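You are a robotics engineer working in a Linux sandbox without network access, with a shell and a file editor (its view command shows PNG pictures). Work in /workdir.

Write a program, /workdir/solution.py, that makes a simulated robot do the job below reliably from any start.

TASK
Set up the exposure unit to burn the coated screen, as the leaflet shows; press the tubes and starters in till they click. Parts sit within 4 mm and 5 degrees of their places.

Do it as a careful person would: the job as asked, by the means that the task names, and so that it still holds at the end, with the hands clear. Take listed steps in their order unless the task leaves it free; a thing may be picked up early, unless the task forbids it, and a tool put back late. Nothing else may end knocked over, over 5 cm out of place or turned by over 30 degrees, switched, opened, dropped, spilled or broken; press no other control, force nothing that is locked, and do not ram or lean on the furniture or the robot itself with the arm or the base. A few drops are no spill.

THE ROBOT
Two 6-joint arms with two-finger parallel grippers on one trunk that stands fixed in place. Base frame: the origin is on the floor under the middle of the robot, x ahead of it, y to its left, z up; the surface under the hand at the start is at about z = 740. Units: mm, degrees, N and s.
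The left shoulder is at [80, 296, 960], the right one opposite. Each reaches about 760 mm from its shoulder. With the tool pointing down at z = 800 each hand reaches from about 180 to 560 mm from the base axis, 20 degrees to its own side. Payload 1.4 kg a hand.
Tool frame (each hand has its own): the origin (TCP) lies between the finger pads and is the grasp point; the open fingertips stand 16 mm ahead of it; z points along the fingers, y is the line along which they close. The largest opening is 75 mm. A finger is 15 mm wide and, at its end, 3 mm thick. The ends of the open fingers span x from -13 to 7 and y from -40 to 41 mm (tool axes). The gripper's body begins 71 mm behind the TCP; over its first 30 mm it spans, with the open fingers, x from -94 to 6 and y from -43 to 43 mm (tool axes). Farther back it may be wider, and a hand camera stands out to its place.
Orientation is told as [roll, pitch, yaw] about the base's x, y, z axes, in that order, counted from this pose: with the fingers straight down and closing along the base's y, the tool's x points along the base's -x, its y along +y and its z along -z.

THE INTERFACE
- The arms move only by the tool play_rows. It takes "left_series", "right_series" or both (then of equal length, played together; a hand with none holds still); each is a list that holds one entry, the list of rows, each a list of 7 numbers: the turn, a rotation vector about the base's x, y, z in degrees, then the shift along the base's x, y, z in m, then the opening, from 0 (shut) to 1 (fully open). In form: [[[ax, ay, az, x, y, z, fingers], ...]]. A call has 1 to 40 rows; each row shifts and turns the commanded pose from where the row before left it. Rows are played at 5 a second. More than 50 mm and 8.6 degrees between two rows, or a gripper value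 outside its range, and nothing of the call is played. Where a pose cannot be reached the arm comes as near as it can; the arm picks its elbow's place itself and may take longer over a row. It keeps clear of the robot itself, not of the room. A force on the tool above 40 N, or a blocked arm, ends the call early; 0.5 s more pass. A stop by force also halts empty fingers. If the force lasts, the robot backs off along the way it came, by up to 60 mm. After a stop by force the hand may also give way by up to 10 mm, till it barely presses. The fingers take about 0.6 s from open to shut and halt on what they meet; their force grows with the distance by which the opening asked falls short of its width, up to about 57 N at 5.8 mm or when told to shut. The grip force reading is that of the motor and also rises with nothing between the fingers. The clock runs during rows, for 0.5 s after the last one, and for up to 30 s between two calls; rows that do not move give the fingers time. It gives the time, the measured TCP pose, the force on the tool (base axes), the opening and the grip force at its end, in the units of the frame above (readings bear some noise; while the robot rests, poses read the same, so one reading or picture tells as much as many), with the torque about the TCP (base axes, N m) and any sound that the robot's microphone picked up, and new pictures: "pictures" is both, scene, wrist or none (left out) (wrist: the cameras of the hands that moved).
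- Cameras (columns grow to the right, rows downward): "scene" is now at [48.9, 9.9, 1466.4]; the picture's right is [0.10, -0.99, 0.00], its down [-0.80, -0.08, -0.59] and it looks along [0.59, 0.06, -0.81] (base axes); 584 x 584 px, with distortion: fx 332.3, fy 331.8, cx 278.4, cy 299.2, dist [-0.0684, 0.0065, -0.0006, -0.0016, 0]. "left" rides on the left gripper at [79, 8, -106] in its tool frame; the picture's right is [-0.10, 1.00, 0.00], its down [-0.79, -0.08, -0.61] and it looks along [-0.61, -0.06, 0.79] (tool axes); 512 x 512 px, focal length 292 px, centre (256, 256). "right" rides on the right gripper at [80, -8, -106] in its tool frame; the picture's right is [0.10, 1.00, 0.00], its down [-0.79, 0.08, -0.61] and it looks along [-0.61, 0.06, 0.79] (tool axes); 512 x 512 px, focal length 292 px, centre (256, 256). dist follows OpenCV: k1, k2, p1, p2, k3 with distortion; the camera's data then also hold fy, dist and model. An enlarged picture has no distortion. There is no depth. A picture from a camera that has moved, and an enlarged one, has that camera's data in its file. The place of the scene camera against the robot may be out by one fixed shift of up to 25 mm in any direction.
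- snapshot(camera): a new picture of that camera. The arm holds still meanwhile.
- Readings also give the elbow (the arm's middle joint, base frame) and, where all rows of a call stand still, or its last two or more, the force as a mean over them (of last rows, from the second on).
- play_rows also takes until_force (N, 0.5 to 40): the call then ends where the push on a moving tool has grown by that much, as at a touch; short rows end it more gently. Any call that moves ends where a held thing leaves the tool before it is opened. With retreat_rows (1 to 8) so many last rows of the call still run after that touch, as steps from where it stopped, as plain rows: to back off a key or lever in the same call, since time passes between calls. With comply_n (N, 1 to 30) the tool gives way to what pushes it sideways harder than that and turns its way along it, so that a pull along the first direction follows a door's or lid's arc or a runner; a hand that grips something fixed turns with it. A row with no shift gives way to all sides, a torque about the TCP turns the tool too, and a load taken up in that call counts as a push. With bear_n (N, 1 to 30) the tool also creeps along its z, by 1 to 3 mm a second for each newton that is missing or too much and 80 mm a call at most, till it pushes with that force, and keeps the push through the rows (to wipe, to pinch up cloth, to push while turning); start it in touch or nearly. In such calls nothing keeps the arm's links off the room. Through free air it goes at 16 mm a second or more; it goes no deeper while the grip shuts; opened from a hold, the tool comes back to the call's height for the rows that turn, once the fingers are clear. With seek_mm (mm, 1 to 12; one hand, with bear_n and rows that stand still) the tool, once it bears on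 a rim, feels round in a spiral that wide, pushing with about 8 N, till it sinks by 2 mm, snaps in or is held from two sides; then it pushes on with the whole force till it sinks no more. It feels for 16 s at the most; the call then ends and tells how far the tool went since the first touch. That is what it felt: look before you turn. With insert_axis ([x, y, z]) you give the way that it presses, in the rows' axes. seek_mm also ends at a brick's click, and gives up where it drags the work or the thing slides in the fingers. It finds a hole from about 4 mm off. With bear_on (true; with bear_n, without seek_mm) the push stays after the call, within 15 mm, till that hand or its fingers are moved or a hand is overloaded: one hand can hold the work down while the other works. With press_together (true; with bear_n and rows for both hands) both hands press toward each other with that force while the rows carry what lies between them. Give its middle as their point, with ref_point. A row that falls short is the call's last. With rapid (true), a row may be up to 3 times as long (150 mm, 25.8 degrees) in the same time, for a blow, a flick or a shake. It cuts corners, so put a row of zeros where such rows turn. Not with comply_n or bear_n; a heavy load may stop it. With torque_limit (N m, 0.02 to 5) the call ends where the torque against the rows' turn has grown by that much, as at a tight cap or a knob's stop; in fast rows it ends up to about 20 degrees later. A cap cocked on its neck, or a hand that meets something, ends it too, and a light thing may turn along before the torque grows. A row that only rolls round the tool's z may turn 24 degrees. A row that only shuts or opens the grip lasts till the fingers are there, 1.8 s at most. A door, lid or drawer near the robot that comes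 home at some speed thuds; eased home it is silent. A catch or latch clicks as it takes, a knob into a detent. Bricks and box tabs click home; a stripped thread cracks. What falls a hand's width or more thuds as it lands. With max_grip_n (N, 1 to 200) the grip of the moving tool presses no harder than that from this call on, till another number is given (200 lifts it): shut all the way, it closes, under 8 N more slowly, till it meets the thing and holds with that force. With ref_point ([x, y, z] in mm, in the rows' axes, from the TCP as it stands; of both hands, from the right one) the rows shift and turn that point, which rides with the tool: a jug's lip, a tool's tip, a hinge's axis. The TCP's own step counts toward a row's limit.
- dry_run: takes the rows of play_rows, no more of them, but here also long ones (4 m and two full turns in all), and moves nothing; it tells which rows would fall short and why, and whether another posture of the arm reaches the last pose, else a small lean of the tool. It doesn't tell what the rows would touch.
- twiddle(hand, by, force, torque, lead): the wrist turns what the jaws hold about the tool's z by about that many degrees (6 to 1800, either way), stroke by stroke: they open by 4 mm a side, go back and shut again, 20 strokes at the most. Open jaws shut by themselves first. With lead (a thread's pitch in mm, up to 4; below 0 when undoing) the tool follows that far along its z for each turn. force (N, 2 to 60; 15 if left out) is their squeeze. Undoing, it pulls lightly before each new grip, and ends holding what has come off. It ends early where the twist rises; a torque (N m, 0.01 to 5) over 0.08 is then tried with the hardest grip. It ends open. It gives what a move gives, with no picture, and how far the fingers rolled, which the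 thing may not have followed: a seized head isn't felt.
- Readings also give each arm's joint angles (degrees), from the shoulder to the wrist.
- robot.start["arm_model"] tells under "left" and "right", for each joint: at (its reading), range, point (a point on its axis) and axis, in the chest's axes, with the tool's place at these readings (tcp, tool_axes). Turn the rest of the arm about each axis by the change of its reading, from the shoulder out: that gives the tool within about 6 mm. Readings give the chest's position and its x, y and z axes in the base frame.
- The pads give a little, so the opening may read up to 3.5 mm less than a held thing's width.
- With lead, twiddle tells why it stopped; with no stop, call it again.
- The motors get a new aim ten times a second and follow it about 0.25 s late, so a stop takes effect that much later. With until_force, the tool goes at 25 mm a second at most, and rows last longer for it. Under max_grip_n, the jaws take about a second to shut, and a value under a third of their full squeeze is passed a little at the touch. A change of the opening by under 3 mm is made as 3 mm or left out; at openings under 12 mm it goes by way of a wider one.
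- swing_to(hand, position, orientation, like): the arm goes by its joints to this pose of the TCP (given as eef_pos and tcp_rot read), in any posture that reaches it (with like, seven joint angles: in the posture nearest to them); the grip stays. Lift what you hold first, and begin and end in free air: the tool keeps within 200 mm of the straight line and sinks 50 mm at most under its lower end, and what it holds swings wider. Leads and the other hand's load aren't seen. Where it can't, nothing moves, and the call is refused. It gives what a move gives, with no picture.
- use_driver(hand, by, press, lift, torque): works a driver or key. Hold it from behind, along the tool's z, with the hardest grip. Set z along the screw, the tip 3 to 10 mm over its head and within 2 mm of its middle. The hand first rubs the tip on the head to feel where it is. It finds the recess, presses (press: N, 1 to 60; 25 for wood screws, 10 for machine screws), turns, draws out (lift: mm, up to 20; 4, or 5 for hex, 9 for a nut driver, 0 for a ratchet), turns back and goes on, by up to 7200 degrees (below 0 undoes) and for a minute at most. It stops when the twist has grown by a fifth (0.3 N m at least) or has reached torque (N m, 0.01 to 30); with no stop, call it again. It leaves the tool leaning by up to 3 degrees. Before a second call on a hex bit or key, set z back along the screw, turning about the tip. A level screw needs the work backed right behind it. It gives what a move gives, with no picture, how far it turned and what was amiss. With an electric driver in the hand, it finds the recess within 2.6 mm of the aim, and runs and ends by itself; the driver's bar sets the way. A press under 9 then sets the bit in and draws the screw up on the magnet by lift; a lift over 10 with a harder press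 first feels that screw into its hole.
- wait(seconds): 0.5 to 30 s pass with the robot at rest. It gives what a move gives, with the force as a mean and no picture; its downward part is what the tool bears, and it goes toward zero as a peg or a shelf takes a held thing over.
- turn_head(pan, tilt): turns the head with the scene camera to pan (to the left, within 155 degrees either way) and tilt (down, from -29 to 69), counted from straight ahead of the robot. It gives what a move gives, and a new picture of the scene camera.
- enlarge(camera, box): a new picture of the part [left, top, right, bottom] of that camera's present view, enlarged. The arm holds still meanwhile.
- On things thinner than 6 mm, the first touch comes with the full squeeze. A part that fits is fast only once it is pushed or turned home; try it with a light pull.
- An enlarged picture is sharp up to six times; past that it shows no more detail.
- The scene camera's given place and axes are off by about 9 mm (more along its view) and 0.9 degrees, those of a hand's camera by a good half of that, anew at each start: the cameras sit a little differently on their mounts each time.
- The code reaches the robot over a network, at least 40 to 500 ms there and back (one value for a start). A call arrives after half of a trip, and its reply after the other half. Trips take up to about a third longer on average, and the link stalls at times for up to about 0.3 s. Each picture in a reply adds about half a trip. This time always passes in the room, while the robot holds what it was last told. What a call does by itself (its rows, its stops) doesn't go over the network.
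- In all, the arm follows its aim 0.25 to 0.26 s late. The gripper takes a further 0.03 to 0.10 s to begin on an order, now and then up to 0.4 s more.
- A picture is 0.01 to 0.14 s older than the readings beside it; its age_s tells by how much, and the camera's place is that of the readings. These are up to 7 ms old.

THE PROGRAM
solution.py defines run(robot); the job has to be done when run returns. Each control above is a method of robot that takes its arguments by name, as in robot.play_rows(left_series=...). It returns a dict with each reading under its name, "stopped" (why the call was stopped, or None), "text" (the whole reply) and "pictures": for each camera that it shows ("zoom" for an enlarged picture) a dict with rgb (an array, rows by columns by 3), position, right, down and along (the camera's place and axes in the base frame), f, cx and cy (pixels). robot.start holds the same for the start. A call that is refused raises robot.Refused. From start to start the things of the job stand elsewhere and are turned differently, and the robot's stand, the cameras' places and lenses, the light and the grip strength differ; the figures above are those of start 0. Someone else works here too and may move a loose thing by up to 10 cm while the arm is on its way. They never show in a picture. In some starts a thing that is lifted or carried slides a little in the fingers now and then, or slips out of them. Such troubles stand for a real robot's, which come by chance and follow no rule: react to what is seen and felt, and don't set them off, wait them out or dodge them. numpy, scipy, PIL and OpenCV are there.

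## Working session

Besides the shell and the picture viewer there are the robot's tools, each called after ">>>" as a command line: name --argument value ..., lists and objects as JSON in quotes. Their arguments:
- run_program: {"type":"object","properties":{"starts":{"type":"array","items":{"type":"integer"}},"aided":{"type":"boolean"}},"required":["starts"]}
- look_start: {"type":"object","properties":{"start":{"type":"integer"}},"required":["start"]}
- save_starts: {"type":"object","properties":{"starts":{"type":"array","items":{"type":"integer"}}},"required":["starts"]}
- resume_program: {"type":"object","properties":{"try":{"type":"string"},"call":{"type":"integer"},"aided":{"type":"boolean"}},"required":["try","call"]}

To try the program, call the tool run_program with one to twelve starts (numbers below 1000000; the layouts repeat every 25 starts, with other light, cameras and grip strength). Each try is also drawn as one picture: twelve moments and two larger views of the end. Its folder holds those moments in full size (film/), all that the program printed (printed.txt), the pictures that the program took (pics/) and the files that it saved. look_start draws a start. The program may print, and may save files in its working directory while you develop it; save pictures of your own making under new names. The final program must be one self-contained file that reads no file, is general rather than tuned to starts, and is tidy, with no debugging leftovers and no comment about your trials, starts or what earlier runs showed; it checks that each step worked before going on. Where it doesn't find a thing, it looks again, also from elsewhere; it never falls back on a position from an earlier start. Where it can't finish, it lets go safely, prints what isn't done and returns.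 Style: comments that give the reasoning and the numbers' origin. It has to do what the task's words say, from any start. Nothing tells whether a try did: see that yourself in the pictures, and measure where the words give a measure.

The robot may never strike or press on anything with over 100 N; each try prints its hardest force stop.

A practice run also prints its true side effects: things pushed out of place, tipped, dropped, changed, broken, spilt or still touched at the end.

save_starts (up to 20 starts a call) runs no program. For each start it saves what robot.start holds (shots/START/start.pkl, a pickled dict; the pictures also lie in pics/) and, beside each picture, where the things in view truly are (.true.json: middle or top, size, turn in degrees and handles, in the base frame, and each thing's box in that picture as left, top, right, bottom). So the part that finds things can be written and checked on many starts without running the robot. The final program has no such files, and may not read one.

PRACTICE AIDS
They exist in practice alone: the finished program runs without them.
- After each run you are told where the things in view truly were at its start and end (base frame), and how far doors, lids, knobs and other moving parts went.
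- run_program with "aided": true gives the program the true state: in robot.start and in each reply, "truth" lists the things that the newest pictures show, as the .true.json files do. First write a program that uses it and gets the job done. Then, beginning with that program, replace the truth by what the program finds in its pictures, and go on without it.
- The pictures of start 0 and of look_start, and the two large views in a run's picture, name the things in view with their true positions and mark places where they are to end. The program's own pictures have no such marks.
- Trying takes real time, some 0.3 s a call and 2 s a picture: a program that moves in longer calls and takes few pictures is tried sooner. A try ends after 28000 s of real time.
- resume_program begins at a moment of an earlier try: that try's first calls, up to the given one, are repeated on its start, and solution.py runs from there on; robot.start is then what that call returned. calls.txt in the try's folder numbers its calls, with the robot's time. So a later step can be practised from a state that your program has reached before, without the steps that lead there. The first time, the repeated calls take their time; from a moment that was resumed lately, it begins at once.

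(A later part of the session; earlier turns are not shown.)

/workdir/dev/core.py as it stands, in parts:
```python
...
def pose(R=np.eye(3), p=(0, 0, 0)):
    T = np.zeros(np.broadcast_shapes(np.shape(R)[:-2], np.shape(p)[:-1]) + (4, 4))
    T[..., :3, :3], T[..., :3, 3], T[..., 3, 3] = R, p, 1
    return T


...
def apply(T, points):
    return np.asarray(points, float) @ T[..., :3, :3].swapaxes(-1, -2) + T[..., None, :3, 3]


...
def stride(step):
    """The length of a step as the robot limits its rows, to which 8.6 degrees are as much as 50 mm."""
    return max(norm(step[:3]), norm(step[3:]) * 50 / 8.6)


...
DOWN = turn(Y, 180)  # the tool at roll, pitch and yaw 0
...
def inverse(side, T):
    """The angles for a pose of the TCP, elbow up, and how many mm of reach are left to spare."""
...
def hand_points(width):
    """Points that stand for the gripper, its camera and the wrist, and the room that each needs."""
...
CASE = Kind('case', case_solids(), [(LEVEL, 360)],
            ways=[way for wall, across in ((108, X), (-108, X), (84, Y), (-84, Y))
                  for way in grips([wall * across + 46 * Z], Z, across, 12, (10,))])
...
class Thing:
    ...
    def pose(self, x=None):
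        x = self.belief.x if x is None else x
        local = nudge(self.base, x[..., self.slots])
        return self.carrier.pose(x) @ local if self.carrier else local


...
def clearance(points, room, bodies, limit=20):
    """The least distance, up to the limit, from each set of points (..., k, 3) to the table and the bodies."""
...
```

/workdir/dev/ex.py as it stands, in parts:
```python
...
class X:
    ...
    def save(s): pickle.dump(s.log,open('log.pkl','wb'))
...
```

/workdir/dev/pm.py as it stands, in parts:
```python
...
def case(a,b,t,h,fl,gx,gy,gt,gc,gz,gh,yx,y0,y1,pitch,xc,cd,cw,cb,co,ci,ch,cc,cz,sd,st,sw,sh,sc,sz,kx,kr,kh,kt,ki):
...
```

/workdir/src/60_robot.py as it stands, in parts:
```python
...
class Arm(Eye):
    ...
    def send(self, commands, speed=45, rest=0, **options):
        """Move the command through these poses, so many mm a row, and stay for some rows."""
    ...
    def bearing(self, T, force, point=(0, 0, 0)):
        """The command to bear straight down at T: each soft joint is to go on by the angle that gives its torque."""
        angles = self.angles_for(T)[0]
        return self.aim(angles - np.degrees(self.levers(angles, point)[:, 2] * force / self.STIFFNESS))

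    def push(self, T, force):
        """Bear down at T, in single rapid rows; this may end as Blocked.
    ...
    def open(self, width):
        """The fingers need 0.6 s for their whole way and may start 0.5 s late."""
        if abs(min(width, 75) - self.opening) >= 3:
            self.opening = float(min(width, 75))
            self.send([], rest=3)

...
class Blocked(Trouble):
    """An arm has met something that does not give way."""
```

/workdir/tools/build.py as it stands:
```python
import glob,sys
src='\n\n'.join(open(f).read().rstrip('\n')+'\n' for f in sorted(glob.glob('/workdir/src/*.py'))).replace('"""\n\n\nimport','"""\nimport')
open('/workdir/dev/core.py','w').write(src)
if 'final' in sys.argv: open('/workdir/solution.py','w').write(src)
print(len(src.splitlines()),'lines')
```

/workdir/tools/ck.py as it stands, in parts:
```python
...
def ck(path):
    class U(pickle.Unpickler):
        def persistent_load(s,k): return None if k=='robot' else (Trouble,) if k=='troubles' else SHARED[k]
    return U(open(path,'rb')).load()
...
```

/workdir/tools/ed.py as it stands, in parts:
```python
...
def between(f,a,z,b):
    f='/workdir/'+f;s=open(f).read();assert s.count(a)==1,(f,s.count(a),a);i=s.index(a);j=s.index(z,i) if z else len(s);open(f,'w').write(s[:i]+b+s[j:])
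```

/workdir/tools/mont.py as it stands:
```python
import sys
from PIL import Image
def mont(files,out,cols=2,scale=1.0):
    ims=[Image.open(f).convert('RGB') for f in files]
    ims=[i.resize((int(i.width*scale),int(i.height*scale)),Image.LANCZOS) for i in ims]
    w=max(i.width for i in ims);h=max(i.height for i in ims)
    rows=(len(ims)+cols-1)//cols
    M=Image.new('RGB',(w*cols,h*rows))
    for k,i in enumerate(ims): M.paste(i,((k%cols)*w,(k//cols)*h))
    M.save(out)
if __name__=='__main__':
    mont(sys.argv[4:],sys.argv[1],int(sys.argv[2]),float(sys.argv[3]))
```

```bash
cd /workdir && cat > /tmp/e.py <<'E'
import sys;sys.path.insert(0,"/workdir/tools");from ed import *
between('src/60_robot.py','    def push(self, T, force):','    def open(self, width):','''    def push(self, T, force):
        """Bear down at T, in single rapid rows; this may end as Blocked.

        The command leads by 4 to 10 mm for each newton. The robot takes three rows without headway,
        or a lead of 120 mm, for a blocked arm; it then eases off, but has pressed for half a second.
        """
        lead = stride(gap(self.bearing(T, 20), self.bearing(T, 0))) / 20
        if force * lead < 105:
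            return self.send([self.bearing(T, force)], 149, rapid=True)
        for part in (105 / lead, min(force, 245 / lead)):
            self.send([self.bearing(T, part)], 149, rapid=True)
        pressed = self.force[2]
        self.send([], rest=1)
        if self.force[2] < pressed / 2:  # it may also give up a long lead between two calls, without a word
            self.command, self.halts = self.reading, 0

''')
E
python /tmp/e.py; sed -n '/def push/,/def open/p' src/60_robot.py; grep -n "c27[0-9] " runs/065_start84/log.txt | cut -c1-260; cat runs/065_start84/printed.txt
```

```text
    def push(self, T, force):
        """Bear down at T, in single rapid rows; this may end as Blocked.

        The command leads by 4 to 10 mm for each newton. The robot takes three rows without headway,
        or a lead of 120 mm, for a blocked arm; it then eases off, but has pressed for half a second.
        """
        lead = stride(gap(self.bearing(T, 20), self.bearing(T, 0))) / 20
        if force * lead < 105:
            return self.send([self.bearing(T, force)], 149, rapid=True)
        for part in (105 / lead, min(force, 245 / lead)):
            self.send([self.bearing(T, part)], 149, rapid=True)
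        pressed = self.force[2]
        self.send([], rest=1)
        if self.force[2] < pressed / 2:  # it may also give up a long lead between two calls, without a word
            self.command, self.halts = self.reading, 0

    def open(self, width):
554:    r c270 t416 at [ 360.1 -210.1  770.8] lag [-3.1  1.7 -2.9] [ 0.5  0.4  0.2 -0.2  0.  -0.1] sp200 F [0. 1. 1.] w 30.8
555:    r c271 t417 at [ 355.8 -212.2  786.9] lag [1.5 3.3 2.2] [ 0.4 -0.2 -0.3  0.2  0.  -0. ] sp198 F [ 0. -0. -1.] w 30.8
557:    r c272 t418 at [ 357.1 -211.4  816.8] lag [0.3 2.6 2.3] [ 0.4 -0.4 -0.1  0.1  0.  -0.1] sp189 F [ 1. -1. -2.] w 30.8
564:>> advance 0 c273 18:17:38
565:>> overviews c273 18:17:38
567:>> carry Leg(left 11.0 last=False lean 40) case c273 18:17:42
568:>> grip Leg(left 11.0 last=False lean 40) c273 18:17:42
569:    r c274 t425 at [ 302.1 -388.5 1205.2] lag [-2.   3.2  0.3] [ 0.4 -0.7  0.5  0.   0.1 -0.3] sp60 F [ 0.  0. -1.] w 30.8
570:    l c275 t430 at [ 371.7 -185.9  813. ] lag [ 0.   3.8 -6.7] [ 0.2  0.3  1.  -0.9 -0.  -0.5] sp93 F [ 0. -1.  1.] w 30.8
573:    l c277 t432 at [ 369.4 -190.8  797.2] lag [ -1.6  -5.7 -14.2] [-0.6  2.6 -1.6 -0.6  0.6  0.4] sp90 F [0. 0. 0.] w 30.8 stopped in row 2 (left hand): the force on the tool passed its limit at 40 N (the readings are from after the stop); the commanded po
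577:>> empty_hand c277 18:17:52
578:    l c278 t434 at [ 370.5 -189.8  796.8] lag [-1.1  2.  -4.6] [ 0.   0.2  0.5 -0.3 -0.  -0.4] sp91 F [ 3. -3.  2.] w 30.8
579:>> let_go . c278 18:17:53
580:    l c279 t435 at [ 368.9 -178.5  804.3] lag [1.5 0.3 5.5] [ 0.1 -0.7  0.   0.4  0.1 -0.3] sp98 F [ 2. -3. -2.] w 30.8
Trying again: the left arm was stopped
Trying again: something has slipped out of the left hand
The exposure unit is set up.
```

```bash
cd /workdir && cat src/80_planning.py
```

```text
# ------------------------------------------------------------------------------------------------
# Planning: which arm takes a thing by which grip, where it is put down on the way to be gripped
# anew, and how high the hand travels.
# ------------------------------------------------------------------------------------------------

HOVER = 50  # mm between a grip or a seat and the place from which the hand looks and closes in
LIFT = 22  # mm that a thing is lifted straight up before it is carried, and held over its guides
GAPE, CROOKED_GAPE = 10, 61  # how much wider than a thing the fingers open for it
RAKE = 40  # mm at most that a thing beyond all grips is drawn nearer at a time
REGRIP = 4  # the cost of putting a thing down on the way; a plain, easy move costs about 2
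LENS = np.array([79, 0, -106])  # where a hand's camera is on the tool
FAIR = 3  # a seat that costs more needs the arm well stretched and the hand leaning by some 30 degrees


def backed(T, distance):
    """The tool drawn back between its own axis and the vertical, in the plane of its pads."""
    x, z = T[..., :3, 0], T[..., :3, 2]
    return pose(p=distance * unit(unit(x * x[..., 2:] + z * z[..., 2:]) - z)) @ T


def strain(arm, T):
    """The cost of poses near a joint's stop or the arm's full stretch; infinite beyond them."""
    angles, spare = arm.angles_for(T)
    margin = np.minimum(angles - LOWEST, HIGHEST - angles).min(-1)
    margin = np.minimum(margin, 75 + arm.side * angles[..., 0])  # farther across it would meet the other arm
    rear = T[..., :3, :] @ (105, 0, -119, 1)  # the corner of the hand's camera, which must keep off the robot's stand
    free = (margin > 2) & (spare > 7) & ((rear[..., 0] > 178) | (rear[..., 2] > 908))
    return np.where(free, 2 * np.exp(-margin.clip(0) / 6) + 16 * np.exp(-spare.clip(0) / 10), np.inf)


def grip_costs(arms, kind, P, bodies, seat=False, crooked=None):
    """The cost [arm, grip] of holding a thing at P, and which of its like turns gives that cost.

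    Without bodies only level ground is minded, which is much quicker. `crooked` turns the grips.
    At a seat, the hand's camera should look from above, for it cannot judge distance as finely.
    """
    tools = P @ kind.alike @ (kind.grips if crooked is None else crooked @ kind.grips)[:, None]
    lean = angle_between(tools[..., :3, 2], -Z)
    g, s = np.nonzero(lean < 66)
    T = tools[g, s]
    cost = (1 + seat) * np.array([strain(arm, T) for arm in arms]) + (lean[g, s] / 40) ** 2 + kind.costs[g] / 2
    cost += seat * (angle_between(T[:, :3, :3] @ LENS, Z) / 72) ** 12
    if kind.round and bodies and not seat:  # a wall of the case may hide so small a thing altogether
        cost += 5 * (clearance(apply(T, np.outer(np.linspace(.15, .8, 9), LENS)), 0, bodies, 1) < 0)
    ground = apply(P, kind.model.corners)[:, 2].min()
    for width in np.unique(kind.widths):
        i = np.flatnonzero(np.isfinite(cost).any(0) & (kind.widths[g] == width))
        apart, shut = hand_points(width + (GAPE if crooked is None else CROOKED_GAPE)), hand_points(width)
        free = (T[i, 2, :3] @ apart[0].T + T[i, 2, 3:] - apart[1]).min(1) - ground
        for (points, room), near in () if bodies is None else ((apart, bodies + [(kind.model, P)]), (shut, bodies)):
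            clear = free > -2
            free[clear] = np.minimum(free[clear], clearance(apply(T[i[clear]], points), room, near, 4.5))
        # The soft arm can brush past something by 2 mm, but only if there is no other way.
        cost[:, i] += np.where(free > .5, 4 * np.exp(-free.clip(0, 4.5) / 2), np.where(free > -2, 20 - 2 * free, np.inf))
    for arm, row in zip(arms, cost):
        i = np.isfinite(row)
        row[i] += .3 * (strain(arm, backed(T[i], HOVER)) + strain(arm, shift(z=LIFT + seat * kind.entry) @ T[i]))
    table = np.full((len(arms), *lean.shape), np.inf, np.float32)
    table[:, g, s] = cost
    return table.min(2), table.argmin(2)


def swivel(grip, degrees):
    """A turn of a thing about the upright line through the fingertips of a grip."""
    tips = pose(p=grip[..., :3, 3] + TIP * grip[..., :3, 2])
    return tips @ turn(Z, degrees) @ inv(tips)


def crooked_costs(arms, P, bodies, costs):
    """Better grips of the film at P, and their turns.

    Its bar often lies far off and across the arm, where the hand cannot lean along it to reach.
    But the film is so light that fingers which come down crooked swing it round as they close.
    They meet the bar up to 25 mm to either side, so near its ends one of them would slip off, and
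    if they lean far or stay high, their edges are ramps that ride over it. So they may when the
    sheet meets something as it swings, but even then they turn it some of the way.
    """
    twists, sheet = np.zeros(costs.shape), FILM.filling[FILM.filling[:, 2] == 0] + 5 * Z
    (aside, _, height), lean = np.abs(apply(FILM.grips, [TIP * Z])[:, 0].T), angle_between(FILM.grips[:, :3, 2], -Z)
    for twist in (-50, -35, -20, 20, 35, 50):
        cost = grip_costs(arms, FILM, P, bodies, crooked=swivel(FILM.grips, twist))[0] + 1 + abs(twist) / 25
        cost[:, (aside > 30) | (height > 7) | (lean + abs(twist) > 92)] = np.inf
        for g in np.flatnonzero((cost < costs).any(0)):
            swept = apply(P @ swivel(FILM.grips[g], np.linspace(0, twist, 9)[1:]), sheet)
            cost[:, g] += 15 * (clearance(swept, 0, bodies, 5).min() < 3)
        twists[cost < costs] = twist
        costs = np.minimum(cost, costs)
    return costs, twists


class Ground:
    """A map, at 2 mm a cell, of how far each place on the table is from what lies there."""

    def __init__(self, world, thing):
        def distance(things):
            free = np.ones((500, 750), np.uint8)
            for corners in things:
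                cv2.fillConvexPoly(free, cv2.convexHull(np.stack(self.cell(corners)[::-1], -1)), 0)
            return 2 * (cv2.distanceTransform(free, cv2.DIST_L2, 5) - cv2.distanceTransform(1 - free, cv2.DIST_L2, 5))

        self.edge = world.edge
        self.boards = distance(apply(board.pose(), board.model.corners) for board in world.boards)
        cradles = [apply(board.pose(), points) for board in world.boards for *_, points in board.model.solids[1:]]
        self.free = distance([apply(T, model.corners) for model, T in world.bodies(thing, *world.boards)]
                             + cradles + [block(0, world.edge + 5, -750, 750, 0, 0)])

    @staticmethod
    def cell(points):
        return np.int32(np.clip(points[..., 0] / 2, 0, 499)), np.int32(np.clip(points[..., 1] / 2 + 375, 0, 749))

    def spots(self, kind, rests):
        """Poses in which a thing would lie level and clear of others: well on a board, or off both."""
        grid = np.stack(np.meshgrid(np.arange(240, 701, 20), np.arange(-560, 561, 20), TABLE), -1).reshape(-1, 3)
        inside = -self.boards[self.cell(grid)]
        poses = pose(p=grid + np.outer(inside > 0, 9 * Z))[:, None] @ rests
        cells = self.cell(apply(poses, kind.filling))
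        level = (inside[:, None] > 35) | (self.boards[cells].min(-1) > 18)
        safe = grid[:, :1] > self.edge + 70 * kind.round  # it may roll a little
        return poses[level & safe & (self.free[cells].min(-1) > 20)]


class Leg:
    """One move of a thing. hold and approach are the tool's pose on it, after and before the fingers close."""

    def __init__(self, arm, thing, grip, hold, twist, target, last, cost):
        self.arm, self.thing, self.grip, self.hold, self.width = arm, thing, grip, hold, thing.kind.widths[grip]
        self.approach, self.opening = swivel(hold, twist) @ hold, self.width + (CROOKED_GAPE if twist else GAPE)
        self.target, self.last, self.cost = target, last, cost
        # To put a round thing on the table its grip is known well enough, and seen end on it would be misjudged.
        self.delicate = last or not thing.kind.round
        self.origin, self.returns = None, 0  # where the thing was taken from, and the tries to put it back there
        self.unladen = None  # the arm's lag before it took the load


def settled(world, thing):
    """The pose of a thing, raised if it was measured as lying a little in the table or a board."""
    boards = [(board.model, board.pose()) for board in world.boards]
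    return shift(z=-clearance(apply(thing.pose(), thing.model.corners), 0, boards, 0)) @ thing.pose()


def plan(world, thing, goal):
    """The first leg of the cheapest way to the goal, by way of up to two places on the table."""
    kind, bodies = thing.kind, world.bodies(thing)

    def weigh(P, bodies):
        return [table.ravel() for table in grip_costs(world.arms, kind, P, bodies, P is goal)]

    places = [settled(world, thing), goal]
    costs, turns = (list(column) for column in zip(*(weigh(P, bodies) for P in places)))
    twists = np.zeros(len(costs[0]))
    if kind is FILM:
        costs[0], twists = (table.ravel() for table in crooked_costs(world.arms, places[0], bodies, costs[0].reshape(2, -1)))
    for grip in thing.tried:  # what has failed is not simply done again, nor what is within 12 mm and 30 degrees of it
        unlike = norm(gap(kind.grips, kind.grips[grip]) / np.repeat((12, 30), 3), axis=1)
        costs[0] = costs[0] + np.tile(3 * np.exp(-unlike ** 2), 2)
    route, total = [], (costs[0] + costs[1]).min()
    if total > REGRIP + 3 and np.isfinite(costs[0]).any() and np.isfinite(costs[1]).any():
        ground = Ground(world, thing)
        for rest in kind.rests:
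            for P in world.random.permutation(ground.spots(kind, yawed([rest], 30)))[:240 // len(kind.rests)]:
                for column, entry in zip((places, costs, turns), (P, *weigh(P, None))):
                    column.append(entry)
        costs, checked = np.array(costs, np.float32), {0, 1}
        legs = np.array([(costs + row).min(1) for row in costs]) + REGRIP * (1 - np.eye(len(costs)))
        while True:  # check the places on the best route against all bodies, until it has no unchecked ones
            totals = legs[0][:, None] + np.where(np.eye(len(legs)), 0, legs) + legs[1] - REGRIP
            totals[:2], totals[:, :2] = np.inf, np.inf
            stops = np.unravel_index(totals.argmin(), totals.shape)
            if totals[stops] >= total:
                break
            if checked.issuperset(stops):
                route, total = stops, totals[stops]
                break
            for k in set(stops) - checked:
                checked.add(k)
                costs[k], turns[k] = weigh(places[k], bodies)
                legs[k] = legs[:, k] = (costs + costs[k]).min(1) + REGRIP
    if not np.isfinite(total):
        return None
    stop = route[0] if len(route) else 1
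    best = (costs[0] + costs[stop]).argmin()
    arm, grip = divmod(best, len(kind.grips))
    before, after = (kind.alike[turns[k][best]] for k in (0, stop))
    return Leg(world.arms[arm], thing, grip, before @ kind.grips[grip], twists[best],
               places[stop] @ after @ inv(before), stop == 1, total)


def plan_rake(world, thing):
    """An arm, a pose on a far thing in which its shut fingers can bear on that, and their way to draw it nearer; or None.

    Leaning out flat side down, they get some 60 mm farther than any grip. Their backs have little
    hold, so they are best set behind something higher, or else well out on a level top.
    """
    P, (points, room) = shift(z=50) @ settled(world, thing), hand_points(0)  # raised, to tell it from the table
    arm = min(world.arms, key=lambda arm: norm(P[:3, 3] - shoulder(arm.side)))
    spots = apply(P, [(-38, 56, 0), (38, 56, 0)] if thing.kind is FILM else [(0, 0, 0)])
    spot = spots[norm(spots - shoulder(arm.side), axis=1).argmin()]  # drawn by its nearer end, a bar turns along the arm
    reach = (spot - shoulder(arm.side)) * (1, 1, 0)
    out, axis = unit(reach), P[:3, 2] * (1, 1, 0) * thing.kind.round
    if abs(axis @ out) > .6:  # along its axis a round thing does not roll out from under the fingers
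        out = unit(axis * (axis @ out))
    ground = Ground(world, thing)  # it is to stop 18 mm short of other things, for the film needs that room to swing
    length = np.clip(RAKE - 18 + ground.free[ground.cell(apply(P, thing.kind.filling) - RAKE * out)].min(), RAKE / 2, RAKE)
    tips = pose(p=spot + 60 * Z + np.outer(np.arange(-thing.model.radius - 24, thing.model.radius + 24, 2), out))
    leans = turn(Z, heading(out) + np.array([-20, 0, 20]))[:, None] @ turn(Y, (-25, -35, -45, -55, -62))
    T = tips[:, None] @ (leans.reshape(-1, 1, 4, 4) @ DOWN @ turn(Z, (-90, 90)) @ shift(z=-TIP)).reshape(-1, 4, 4)
    for _ in range(20):  # down until they touch
        T[..., 2, 3] -= clearance(apply(T, points), 0, [(thing.model, P)])
    heights = sliding_window_view(apply(T, [TIP * Z])[..., 0, 2], 15, 0)  # from 24 mm nearer to 4 mm farther
    T, rises = shift(z=-50) @ T[12:-2], heights - heights[..., 12:13]
    cost = strain(arm, T) + (angle_between(T[..., :3, 2], -Z) / 40) ** 2
    cost += (rises[..., 8] < 2) * (2 + (rises[..., :12] < -1).sum(-1) / 2)
    cost[(rises[..., 8] < -1) | (heights[..., -1] < TABLE + 30)] = np.inf
    for way in (0, length / 2, length):
        cost[clearance(apply(T, points) - way * out, room, world.bodies(thing)) < -.5] = np.inf
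    if norm(reach) < 550 or np.isinf(cost).all():  # nearer than that, it is not the distance that is amiss
        return None
    return arm, inv(thing.pose()) @ T.reshape(-1, 4, 4)[cost.argmin()], np.r_[-length * out, 0, 0, 0]


def seats(C):
    """The kind and pose of each part in the finished unit, with the case at C."""
    poses = {CASE: C}
    for kind, below, local in STEPS:
        poses[kind] = poses[below] @ local
        yield kind, poses[kind]


def hardest_seat(world, C, limit=np.inf):
    """The cost of the hardest seat with the case at C; it gives up as soon as that is over the limit."""
    bodies, worst = world.bodies(world.case, *world.parts) + [(CASE.model, C)], 0
    for kind, P in seats(C):
        if worst < limit:
            worst = max(worst, grip_costs(world.arms, kind, P, bodies, True)[0].min())
        bodies.append((kind.model, P))
    return worst


def rehearse(world, C):
    """The cost of each part's way with the case at C. Round ones always find room to be gripped anew."""
    world, costs = copy.copy(world), []
    world.case, world.parts = world.case.imagined(C), [part for part in world.parts if not part.lost]
    waiting = list(world.parts)
    for kind, P in seats(C):
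        for part in [part for part in waiting if part.kind is kind][:1]:
            if kind.round:
                costs.append(grip_costs(world.arms, kind, settled(world, part), world.bodies(part))[0].min())
            else:
                costs.append(leg.cost if (leg := plan(world, part, P)) else np.inf)
            waiting.remove(part)
            world.parts[world.parts.index(part)] = part.imagined(P)
    return np.minimum(costs, 200)


def plan_drag(world):
    """A drag of the case that makes the job easier by more than it costs, or None."""
    C, ground, bodies = world.case.pose(), Ground(world, world.case), world.bodies(world.case)
    hardest, ways = hardest_seat(world, C), rehearse(world, C)
    if hardest < FAIR and (ways < 30).all():
        return None
    best, leg, first = hardest + ways.sum() / 10 - 1, None, grip_costs(world.arms, CASE, C, bodies)[0]
    for yaw in (0, -12, 12, -25, 25):  # for each turn the place with the easiest seats, at 1 for 200 mm of way
        least, choice = 20, None
        for x, y in itertools.product(range(-20, 181, 20), (0, -20, 20, -40, 40)):
            step = np.array([-x, y, 0, 0, 0, yaw])
            cells = ground.cell(apply(nudge(C, np.linspace(0, step, 8)), CASE.filling))
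            room = np.minimum(ground.free[cells], ground.boards[cells]).min(1)
            if step.any() and room[1:].min() > min(room[0] - 3, 12):
                target, effort = nudge(C, step), norm(step * (1, 2, 1, 1, 1, 2)) / 200
                cost = effort + hardest_seat(world, target, least - effort)
                if cost < least and (grips := first + grip_costs(world.arms, CASE, target, bodies)[0]).min() < 20:
                    least, choice = cost, (target, *np.unravel_index(grips.argmin(), grips.shape))
        if choice and (total := least + rehearse(world, choice[0]).sum() / 10) < best:
            target, arm, grip = choice
            best, leg = total, Leg(world.arms[arm], world.case, grip, CASE.grips[grip], 0, target, True, least)
    return leg


def travel(world, arm, angles):
    """Move an arm by its joints, raised on the way as far as is needed to keep 20 mm off everything."""
    if arm.astray:
        arm.unwind()
    points, room = hand_points(round(arm.opening if arm.held is None else arm.width))
    if arm.held is not None:
        load = apply(inv(arm.pose()) @ arm.held.pose(), arm.held.kind.filling)
        points, room = np.r_[points, load], np.r_[room, .02 * norm(load, axis=1)]
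    bodies, paths = world.bodies(arm.held), []
    for rise in (0, 4, 8, 13, 20, 30, 45):  # degrees of the upper arm, some 8 mm each; the wrist keeps the hand's pitch
        # Leaning back farther than when parked, it would bring the wrist over the shoulder, where the arm locks.
        raised = [end + np.clip(end[1] - arm.parked[1], 0, rise) * np.array([0, -1, 0, 1, 0, 0]) for end in (arm.angles, angles)]
        corners = np.array([arm.angles, *np.clip(raised, LOWEST + 2, HIGHEST - 2), angles])
        path = np.vstack([np.linspace(a, b, int((np.abs(b - a) / (3, 3, 3, 5, 5, 7)).max()) + 2)[1:]
                          for a, b in zip(corners, corners[1:]) if (a != b).any()] + [angles])
        free = clearance(apply(arm.pose(angles=np.r_[[arm.angles], path]), points), room, bodies)
        paths.append((min(free[1:].min() - min(free[0], free[-1]) + 1, 0), -rise, path))
        if paths[-1][0] == 0:
            break
    arm.follow(max(paths, key=lambda entry: entry[:2])[2])


def outlooks(world, arms, point, distance):
    """Arms and tool poses that have a point that far ahead: the easiest, and the easiest from another side."""
    T = (shift(*point) @ turn(Z, np.arange(0, 360, 20))[:, None] @ turn(Y, np.arange(-60, 61, 15)) @ DOWN
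         @ shift(z=-distance)).reshape(-1, 4, 4)
    T, (points, room) = np.r_[T, T @ shift(z=-80)], hand_points(75)
    cost = np.array([strain(arm, T) for arm in arms]) + (angle_between(T[:, :3, 2], -Z) / 40) ** 2
    cost[:, len(T) // 2:] += 12  # from farther back only where the arm does not get near enough
    cost[:, clearance(apply(T, points), room, world.bodies(), 40) < 30] = np.inf
    found = []
    while len(found) < 2 and np.isfinite(cost).any():
        arm, k = np.unravel_index(cost.argmin(), cost.shape)
        found.append((arms[arm], T[k]))
        cost[:, angle_between(T[:, :3, 1], T[k, :3, 1]) < 70] += 5
    return found
```

```bash
cd /workdir && sed -n 556,640p runs/065_start84/log.txt | cut -c1-240
```

```text
       miss [ 4.5  2.4  4.4  0.4 -0.8  0.1]
    r c272 t418 at [ 357.1 -211.4  816.8] lag [0.3 2.6 2.3] [ 0.4 -0.4 -0.1  0.1  0.  -0.1] sp189 F [ 1. -1. -2.] w 30.8
       miss [ 3.1  1.7  4.5  0.4 -0.8  0. ]
<< let_go None
<< lower None
  look49 right starter True sc [0.88] n 217 innov [ 2.2 -0.8 -1.3 -1.7  0.  -0.2] moved [ 1.1 -0.4 -0.7 -1.4  0.  -0.2]
<< carry False
<< advance False
>> advance 0 c273 18:17:38
>> overviews c273 18:17:38
<< overviews .
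>> carry Leg(left 11.0 last=False lean 40) case c273 18:17:42
>> grip Leg(left 11.0 last=False lean 40) c273 18:17:42
    r c274 t425 at [ 302.1 -388.5 1205.2] lag [-2.   3.2  0.3] [ 0.4 -0.7  0.5  0.   0.1 -0.3] sp60 F [ 0.  0. -1.] w 30.8
    l c275 t430 at [ 371.7 -185.9  813. ] lag [ 0.   3.8 -6.7] [ 0.2  0.3  1.  -0.9 -0.  -0.5] sp93 F [ 0. -1.  1.] w 30.8
  look50 left starter True sc [0.76, 0.75, 0.44, 0.75, 0.75, 0.75] n 229 innov [-3.7 -0.8  5.   1.   0.2 -0.6] moved [-0.5 -0.4  2.3  0.6 -0.  -0.2]
       displacement 2.6
    l c277 t432 at [ 369.4 -190.8  797.2] lag [ -1.6  -5.7 -14.2] [-0.6  2.6 -1.6 -0.6  0.6  0.4] sp90 F [0. 0. 0.] w 30.8 stopped in row 2 (left hand): the force on the tool passed its limit at 40 N (the readings are from after the stop); 
!! grip Blocked('the left arm was stopped') 
!! carry Blocked('the left arm was stopped') 
!! advance Blocked('the left arm was stopped') 
>> empty_hand c277 18:17:52
    l c278 t434 at [ 370.5 -189.8  796.8] lag [-1.1  2.  -4.6] [ 0.   0.2  0.5 -0.3 -0.  -0.4] sp91 F [ 3. -3.  2.] w 30.8
>> let_go . c278 18:17:53
    l c279 t435 at [ 368.9 -178.5  804.3] lag [1.5 0.3 5.5] [ 0.1 -0.7  0.   0.4  0.1 -0.3] sp98 F [ 2. -3. -2.] w 30.8
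       miss [ 1.6 -2.5 10.3 -0.4 -0.4  0.1]
    l c280 t436 at [ 370.6 -166.6  833.7] lag [-0.2  1.4  2.8] [ 0.1 -0.5  0.1  0.6  0.  -0.2] sp103 F [ 2. -4. -1.] w 30.8
    l c281 t437 at [ 370.5 -166.7  833.4] lag [-0.1  1.5  3.1] [ 0.1 -0.5  0.1  0.6  0.  -0.3] sp103 F [ 0. -2. -1.] w 30.8
    l c282 t437 at [ 366.6 -165.1  836.7] lag [ 3.7 -2.7  4.8] [ 0.1 -0.1 -0.6 -0.3  0.   0. ] sp103 F [-4.  4. -1.] w 30.8
       miss [ 3.9 -2.6  4.5 -0.7 -0.6  0.2]
<< let_go None
<< empty_hand None
>> inspect case c282 18:17:56
    l c283 t439 at [ 368.2 -165.1  838. ] lag [ 0.3 -1.4  1.1] [-0.   0.1 -0.3 -0.  -0.2  0. ] sp103 F [ 0. -0. -1.] w 75.0
    l c284 t442 at [451.8  63.1 901.6] lag [ 0.3 -0.5 -1.4] [-0.  -0.1  0.6 -0.7  0.1  0.5] sp59 F [-1.  0. -1.] w 75.0
  look51 left case True sc [0.72, 0.71] n 1254 innov [ 1.2  1.9 -0.2  0.1  0.3  0.1] moved [ 0.1  0.2 -0.  -0.   0.  -0. ]
<< inspect None
>> inspect starter c285 18:18:00
    r c286 t444 at [ 302.  -388.1 1205.4] lag [-1.9  2.8  0.1] [ 0.4 -0.7  0.5 -0.1 -0.1 -0.4] sp60 F [-1. -1. -0.] w 75.0
    l c287 t449 at [ 303.6  388.7 1207.5] lag [-1.2 -0.6 -4.3] [ 0.3 -0.6  1.5 -0.5 -0.6 -0.1] sp58 F [1. 0. 2.] w 75.0
    r c288 t455 at [ 360.7 -214.7  838.9] lag [-1.9  2.8 -2.6] [ 0.6  0.7 -0.3  0.3  0.1 -0.1] sp194 F [1. 0. 1.] w 75.0
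  look52 right starter True sc [0.87] n 209 innov [ 1.2  0.8 -2.7 -0.6 -0.2  0.3] moved [ 0.3  0.1 -0.4 -0.2  0.   0.1]
<< inspect None
>> review c289 18:18:08
<< review None
>> advance 1 c289 18:18:08
>> overviews c289 18:18:08
<< overviews .
>> carry Leg(left 13.8 last=False lean 40) case c289 18:18:15
>> grip Leg(left 13.8 last=False lean 40) c289 18:18:15
    r c290 t464 at [ 307.1 -390.3 1200. ] lag [-2.9  4.5  1.5] [ 0.5 -0.8  0.2  0.3  0.2 -0.5] sp60 F [ 0.  0. -1.] w 75.0
    l c291 t467 at [ 303.2  388.5 1207. ] lag [-0.5 -0.3 -2.7] [ 0.3 -0.3  0.9 -0.3 -0.5  0.1] sp59 F [ 1. -0.  0.] w 30.1
    l c292 t472 at [ 368.4 -188.6  817.7] lag [-1.2  0.1 -7.5] [-0.1  0.9  0.1 -0.7 -0.1 -0.1] sp90 F [1. 0. 4.] w 30.1
  look53 left starter True sc [0.78, 0.76, 0.44, 0.77, 0.78, 0.78] n 231 innov [-1.3 -0.7  1.8  0.5  0.1 -0.5] moved [-0.1 -0.1  0.5  0.2 -0.  -0.1]
       displacement 0.6
    l c294 t474 at [ 367.6 -204.3  786.9] lag [-1.3 -0.6 -4.9] [-0.2  0.6  0.1 -0.7  0.1  0.2] sp80 F [-5.  6.  2.] w 30.1
       miss [-0.  -0.9  1.  -0.1 -0.1  0.3]
  look54 left starter True sc [0.64, 0.63, 0.23, 0.63, 0.3, 0.19] n 209 innov [-1.  -0.7  0.5  0.4  0.  -0.3] moved [-0.  -0.   0.1  0.  -0.  -0.1]
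       displacement 0.7
    l c296 t476 at [ 366.4 -208.6  777.3] lag [-0.9 -1.7 -1.9] [-0.2  0.3 -0.  -0.5  0.3  0.4] sp77 F [-2.  3.  1.] w 30.1
       miss [ 0.4 -1.2  2.1 -0.1 -0.2  0.2]
    l c297 t476 at [ 366.2 -213.6  773.6] lag [-0.3 -0.6 -2.1] [-0.1  0.4 -0.4  0.2  0.2  0.1] sp76 F [-5.  8.  2.] w 30.1
       miss [ 0.6  0.8 -0.5  0.3  0.1 -0.1]
    l c298 t477 at [ 367.9 -215.   769.6] lag [-1.3 -0.5 -2.8] [-0.2  0.4 -0.2  0.   0.3  0.1] sp72 F [-4.  5.  1.] w 30.1
       miss [-1.1  0.  -1.1  0.1 -0.1 -0.1]
    l c299 t478 at [ 367.  -215.6  768.7] lag [-1.3  0.2 -2.7] [-0.2  0.2  0.1 -0.1  0.3  0. ] sp72 F [-4.  7.  3.] w 30.1
       miss [-0.1  0.6 -0.2  0.1 -0.1  0. ]
    l c300 t480 at [ 367.8 -216.4  768.8] lag [-2.   1.  -2.5] [-0.1  0.1  0.1  0.2 -0.1  0. ] sp72 F [ 1. -0.  0.] w 19.8
<< grip True
>> lift c300 18:18:34
    l c301 t481 at [ 365.3 -214.1  780.6] lag [ 1.2 -2.1  7.7] [ 0.  -0.7 -0.2  0.2 -0.2  0. ] sp72 F [ 1. -2. -1.] w 19.8
       miss [ 2.5 -2.1 10.1 -0.9 -0.3 -0.1]
    l c302 t482 at [ 368.9 -217.2  803.1] lag [-0.  -0.8  5.3] [ 0.1 -0.4 -0.5  0.8 -0.6 -0.1] sp72 F [ 0. -1. -1.] w 19.8
       miss [-1.   1.1 -2.6  0.3  0.5 -0.3]
<< lift None
>> lower None c302 18:18:36
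    l c303 t491 at [377.  143.4 856.9] lag [  6.   -0.5 -65.7] [  0.1  10.3   0.6 -11.   -0.3   0.4] sp156 F [ 0. -0.  0.] w 19.8
    l c304 t493 at [383.9 142.8 792.1] lag [-0.9  0.1 -0.9] [ 0.1  0.   0.5 -0.5 -0.2  0.2] sp156 F [ 2. -1.  1.] w 19.8
    l c305 t494 at [381.1 142.7 776.8] lag [-0.4  1.2 -1.3] [ 0.3  0.   0.5 -0.7 -0.2  0.1] sp159 F [-5. -0.  2.] w 19.8
       miss [ 0.6  1.1 -0.4 -0.  -0.1  0.1]
    l c306 t494 at [380.9 144.3 772. ] lag [ 0.4  0.7 -0.9] [ 0.2 -0.2  0.8 -1.3 -0.3  0.2] sp158 F [-5. -0.  2.] w 19.8
       miss [ 0.8 -0.5  0.4 -0.1 -0.5  0. ]
       displacement 1.1 (1, 1, 0)
    l c307 t495 at [383.8 144.1 764.1] lag [-1.7  0.4 -1.5] [ 0.2  0.2  0.5 -0.5 -0.3  0. ] sp159 F [ 1. -0. -0.] w 19.8
       miss [-2.  -0.3 -0.8 -0.   0.8 -0.2]
```

```bash
cd /workdir && python tools/build.py && cat > solution.py <<'E'
import numpy as np
from PIL import Image
def run(robot):
    show=lambda r:print('\n'.join(l for l in r['text'].splitlines() if not l.startswith(('right','chest','head'))))
    show(robot.start)
    Image.fromarray(robot.snapshot(camera='scene')['pictures']['scene']['rgb']).save('a.png')
    r=robot.play_rows(left_series=[[[0,0,0,-.002,-.0072,-.01165,30.1/75]]*2],pictures='both')
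    print('--- step');show(r)
    Image.fromarray(r['pictures']['scene']['rgb']).save('b.png');Image.fromarray(r['pictures']['left']['rgb']).save('c.png')
E
```

```text
1992 lines
```

>>> resume_program --try "065_start84" --call 276

```text
start 84: the program ran to its end; ended at 432 s after 2 calls; force stops 0; side effects: none; picture: runs/067_start84/film.png
truly, at the start (base frame, mm): exposure case middle [476.0, 45.0, 772.0], turned 52.0 degrees; glass plate middle [615.0, 439.0, 764.0], turned -30.0 degrees; film positive middle [551.0, -195.0, 755.0], turned -89.0 degrees; coated screen middle [361.0, 528.0, 759.0], turned -150.0 degrees; pressure pad middle [669.0, -385.0, 770.0], turned 162.0 degrees; steel weight middle [411.0, 335.0, 767.0], turned -93.0 degrees; steel weight middle [313.0, 293.0, 767.0], turned 72.0 degrees; lamp tube middle [331.0, -210.0, 761.0], turned -89.0 degrees; lamp starter middle [354.0, -363.0, 759.0], turned 18.0 degrees; lamp tube middle [535.0, -347.0, 757.0], turned 97.0 degrees; lamp starter middle [423.0, -337.0, 759.0], turned -11.0 degrees; lamp tube middle [427.0, -208.0, 761.0], turned -89.0 degrees; lamp starter middle [471.0, -317.0, 759.0], turned 69.0 degrees; lamp board middle [474.0, -272.0, 750.0], turned -89.0 degrees; folded teal t-shirt middle [505.0, -679.0, 792.0], turned -90.0 degrees; folded teal t-shirt middle [512.0, -673.0, 771.0], turned -89.0 degrees
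truly, at the end (base frame, mm): exposure case middle [476.0, 45.0, 772.0], turned 52.0 degrees; glass plate middle [615.0, 439.0, 764.0], turned -30.0 degrees; film positive middle [551.0, -195.0, 755.0], turned -88.0 degrees; coated screen middle [361.0, 528.0, 759.0], turned -150.0 degrees; pressure pad middle [669.0, -385.0, 770.0], turned 162.0 degrees; steel weight middle [411.0, 335.0, 767.0], turned -93.0 degrees; steel weight middle [313.0, 293.0, 767.0], turned 72.0 degrees; lamp tube middle [425.0, 55.0, 768.0], turned -128.0 degrees; lamp starter middle [424.0, -335.0, 759.0], turned 68.0 degrees; lamp starter middle [363.0, -216.0, 759.0], turned 0.0 degrees; lamp board middle [474.0, -272.0, 750.0], turned -88.0 degrees
2.81 times; it has an f, cx and cy of its own
--- step
t: 432.0
left_eef_pos: [369.7, -198.9, 791.6]
left_tcp_rot: [5.6, -50.5, -95.4]
left_force: [-1.3, 2.1, 1.3]
left_ft_torque: [0.01, -0.01, -0.02]
left_width: 30.8
left_grasp_force: 0.2
left_joint angles: [52.7, 53.9, 0.0, 81.5, -0.3, 63.3, -28.9]
left_elbow: [201.0, 114.2, 1116.0]
left joints allow a turn about the tool's z of: [90.0, -150.0]
stops so far: 1
```

```bash
cd /workdir; cat runs/067_start84/printed.txt; ls runs/067_start84; python tools/mont.py v/a.png 3 1 runs/067_start84/a.png runs/067_start84/b.png runs/067_start84/c.png; sed -n '/def push/,/def open/p' dev/core.py | head -20
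```

```text
2.81 times; it has an f, cx and cy of its own
--- step
t: 432.0
left_eef_pos: [369.7, -198.9, 791.6]
left_tcp_rot: [5.6, -50.5, -95.4]
left_force: [-1.3, 2.1, 1.3]
left_ft_torque: [0.01, -0.01, -0.02]
left_width: 30.8
left_grasp_force: 0.2
left_joint angles: [52.7, 53.9, 0.0, 81.5, -0.3, 63.3, -28.9]
left_elbow: [201.0, 114.2, 1116.0]
left joints allow a turn about the tool's z of: [90.0, -150.0]
stops so far: 1
a.png
b.png
c.png
calls.txt
film
film.png
pics
printed.txt
solution.py
    def push(self, T, force):
        """Bear down at T, in single rapid rows; this may end as Blocked.

        The command leads by 4 to 10 mm for each newton. The robot takes three rows without headway,
        or a lead of 120 mm, for a blocked arm; it then eases off, but has pressed for half a second.
        """
        lead = stride(gap(self.bearing(T, 20), self.bearing(T, 0))) / 20
        if force * lead < 105:
            return self.send([self.bearing(T, force)], 149, rapid=True)
        for part in (105 / lead, min(force, 245 / lead)):
            self.send([self.bearing(T, part)], 149, rapid=True)
        pressed = self.force[2]
        self.send([], rest=1)
        if self.force[2] < pressed / 2:  # it may also give up a long lead between two calls, without a word
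            self.command, self.halts = self.reading, 0

    def open(self, width):
```

View /workdir/v/a.png

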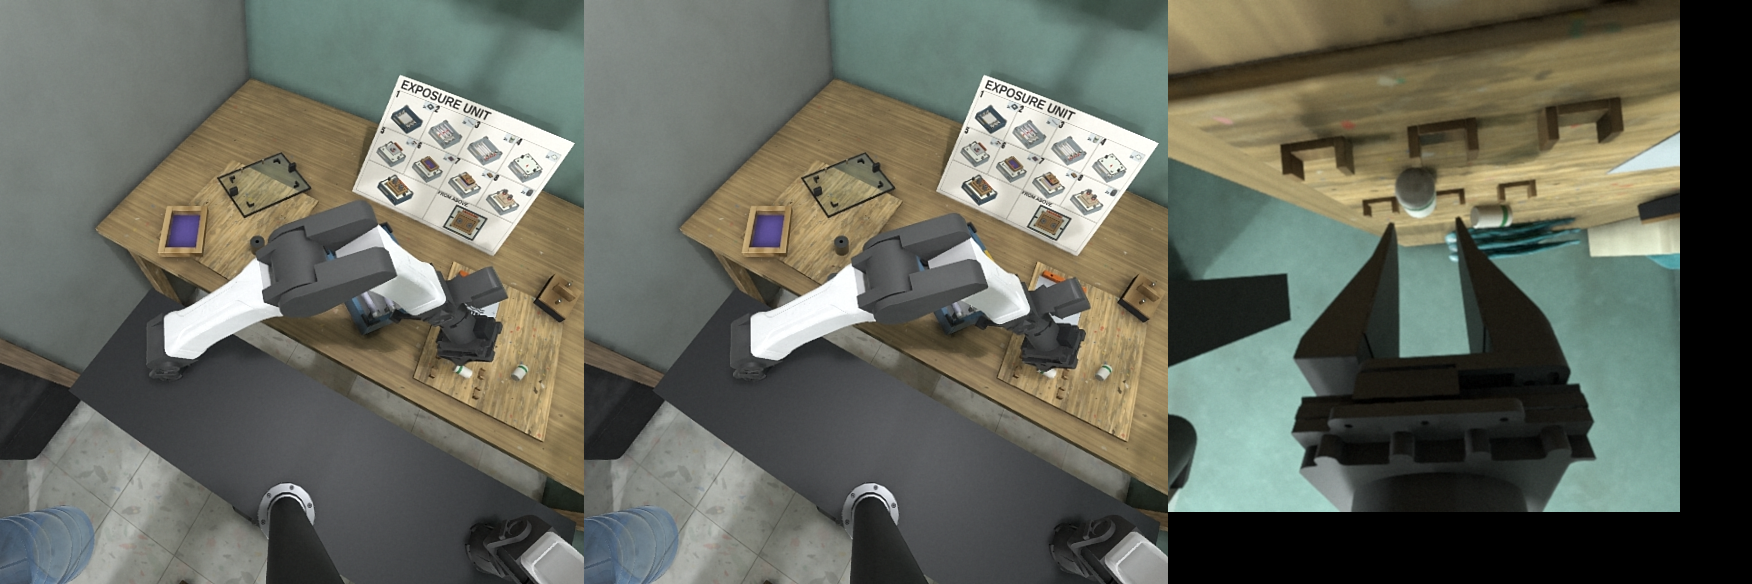

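```bash
cd /workdir && cat tools/ck.py; ls runs/065_start84/*.pkl; sed -n '/^def hand_points/,/^def [a-z_]*(/p' dev/core.py | head -60; sed -n '/^def clearance/,/^$/p' dev/core.py; grep -n "HAND\b\|def hand" dev/core.py | head
```

```text
import sys;sys.path.insert(0,'/workdir/dev')
from dbg import *
import core,glob,re
SHARED={k:v for k,v in vars(core).items() if isinstance(v,Kind)};SHARED.update({k+'.model':v.model for k,v in list(SHARED.items())})
def ck(path):
    class U(pickle.Unpickler):
        def persistent_load(s,k): return None if k=='robot' else (Trouble,) if k=='troubles' else SHARED[k]
    return U(open(path,'rb')).load()
def cks(run): return sorted(glob.glob(f'/workdir/runs/{run}/ck_*.pkl'),key=lambda p:int(p.split('_')[-1][:-4]))
def at_step(run,n):
    for p in cks(run):
        j=ck(p)
        if len(j.seated)==n and not j.world.case.lost: r=j
        elif len(j.seated)>n: break
    return r
Thing.tried=[]
runs/065_start84/ck_110.pkl
runs/065_start84/ck_139.pkl
runs/065_start84/ck_170.pkl
runs/065_start84/ck_2.pkl
runs/065_start84/ck_252.pkl
runs/065_start84/ck_353.pkl
runs/065_start84/ck_449.pkl
runs/065_start84/ck_477.pkl
runs/065_start84/ck_506.pkl
runs/065_start84/ck_534.pkl
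runs/065_start84/ck_590.pkl
runs/065_start84/ck_655.pkl
runs/065_start84/ck_680.pkl
runs/065_start84/ck_79.pkl
def hand_points(width):
    """Points that stand for the gripper, its camera and the wrist, and the room that each needs."""
    points = []
    for z in (16, 12, 8, 3, -2, -8, -14, -21, -28, -42, -55):
        back, thickness = (np.interp(-z, -FINGER[:, 0], FINGER[:, k]) for k in (1, 2))
        points += [(x, side * (width / 2 + y), z) for x in np.linspace(6.5, back, min(7, int(3 - back / 7)))
                   for y in (0, thickness) for side in (1, -1)]
    points += [(x, y, z) for x in (6, -44, -94) for y in (-43, -15, 15, 43) for z in (-71, -101)]
    points += [(x, y, z) for x, z in ((89, -98), (69, -114), (105, -119), (40, -110)) for y in (-21, 0, 21)]
    room = .02 * norm(np.array(points) - (0, 0, TIP), axis=1)  # the hand may lean a degree more than is known
    return np.array(points + [(-44, 0, -120), (-44, 0, -166)], float), np.r_[room, 36, 45]


# ------------------------------------------------------------------------------------------------
# Kinds of things: how each may lie, which turns leave it as it was, and how it can be gripped.
# ------------------------------------------------------------------------------------------------

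def grips(points, up, closing, width, depths, leans=range(-70, 71, 10), cost=0.):
def clearance(points, room, bodies, limit=20):
    """The least distance, up to the limit, from each set of points (..., k, 3) to the table and the bodies."""
    flat, room = np.ascontiguousarray(points.reshape(-1, 3).T), np.broadcast_to(room, points.shape[:-1]).ravel()
    free = np.minimum(flat[2] - TABLE, room + limit)
    low, high = flat.min(1, initial=1e4) - 70, flat.max(1, initial=-1e4) + 70
    for model, T in bodies:
        corners = apply(T, model.corners)
        if (corners.max(0) > low).all() and (corners.min(0) < high).all():
            near = near_box(flat, free.clip(0), corners.min(0), corners.max(0))
            local, nearest = T[:3, :3].T @ (flat[:, near] - T[:3, 3:]), free[near]
            for (planes, _, _), box in zip(model.solids if len(near) else (), model.boxes):
                i = near_box(local, nearest.clip(0), *box)
                nearest[i] = np.minimum(nearest[i], (planes[:, :3] @ local[:, i] + planes[:, 3:]).max(0))
            free[near] = nearest
    return (free - room).reshape(points.shape[:-1]).min(-1)

102:UPPER_ARM, FOREARM, WRIST, HAND = 264., np.array([245., 0, 60]), 74., np.array([-44., 0, -166.3])
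116:            @ turn(Z, a[5]) @ shift(*HAND) @ DOWN)
122:    w = T[..., :3, 3] - R @ HAND - shoulder(side)
346:def hand_model(width):
354:def hand_points(width):
```

```bash
cd /workdir && cat > /tmp/t.py <<'E'
import sys;sys.path.insert(0,'/workdir/tools')
from ck import *
j=ck('/workdir/runs/065_start84/ck_252.pkl');w=j.world;arm=w.arms[0]
print(arm.name,w.case.pose()[:3,3],CASE.model.corners.min(0),CASE.model.corners.max(0))
R=Rotation.from_euler('xyz',[5.6,-50.5,-95.4],degrees=True).as_matrix()@DOWN[:3,:3]
P,room=hand_points(31)
for name,p in dict(hover=(371.7,-185.9,813),stop=(369.4,-190.8,797.2),aim=(367.8,-196.5,783),replay=(369.7,-198.9,791.6),b22=(367.6,-204.3,786.9),b12=(366.4,-208.6,777.3),grip=(367,-215.6,768.7)).items():
    T=arm.pose(angles=inverse(1,pose(R,p))[0]);Q=apply(T,P)
    c=clearance(Q[:,None],room[:,None],[(CASE.model,w.case.pose())],60)
    k=c.argmin();print(name,T[:3,3].round(),c.min().round(1),P[k],Q[k].round(),Q[-14:-2].round().tolist() if name=='stop' else '')
E
python /tmp/t.py; sed -n 340,354p dev/core.py
```

```text
left [471.8  44.4 740. ] [-114.  -90.    0.] [114.  90.  65.]
hover [ 362. -182.  815.] 7.0 [ 105.    0. -119.] [363. -23. 806.] 
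stop [ 360. -186.  800.] -5.2 [ 105.   21. -119.] [382. -28. 791.] [[340.0, -54.0, 790.0], [361.0, -54.0, 790.0], [382.0, -54.0, 791.0], [339.0, -54.0, 816.0], [360.0, -54.0, 816.0], [381.0, -54.0, 816.0], [340.0, -28.0, 790.0], [361.0, -28.0, 791.0], [382.0, -28.0, 791.0], [339.0, -75.0, 836.0], [360.0, -75.0, 836.0], [381.0, -75.0, 836.0]]
aim [ 358. -192.  785.] 0.3 [ 105.   21. -119.] [380. -34. 777.] 
replay [ 360. -194.  794.] 1.0 [ 105.   21. -119.] [382. -36. 785.] 
b22 [ 358. -200.  789.] 6.5 [ 105.   21. -119.] [380. -41. 781.] 
b12 [ 357. -204.  780.] 10.6 [ 105.   21. -119.] [379. -46. 771.] 
grip [ 357. -211.  771.] 15.2 [  6.5 -18.2  16. ] [ 339. -219.  756.] 
    keep = ~joint & ~inner_crease & (model.normals.prod(1).sum(1) < .9)
    model.edges, model.normals, model.rounding = model.edges[keep], model.normals[keep], model.rounding[keep]
    return model


@functools.cache
def hand_model(width):
    """The gripper, a little oversize, as something that hides other things."""
    rings = [block(back - 1, 7, width / 2 - .3, width / 2 + thickness + .7, z + .7, z) for z, back, thickness in FINGER]
    fingers = [(np.vstack(rings[a:b + 1]), 'hand') for a, b in ((0, 2), (2, 3), (3, 4), (4, 7))]
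    return Model(mirrored(fingers, Y) + [(block(-96, 12, -48, 48, -170, -66), 'hand')])


@functools.cache
def hand_points(width):
```

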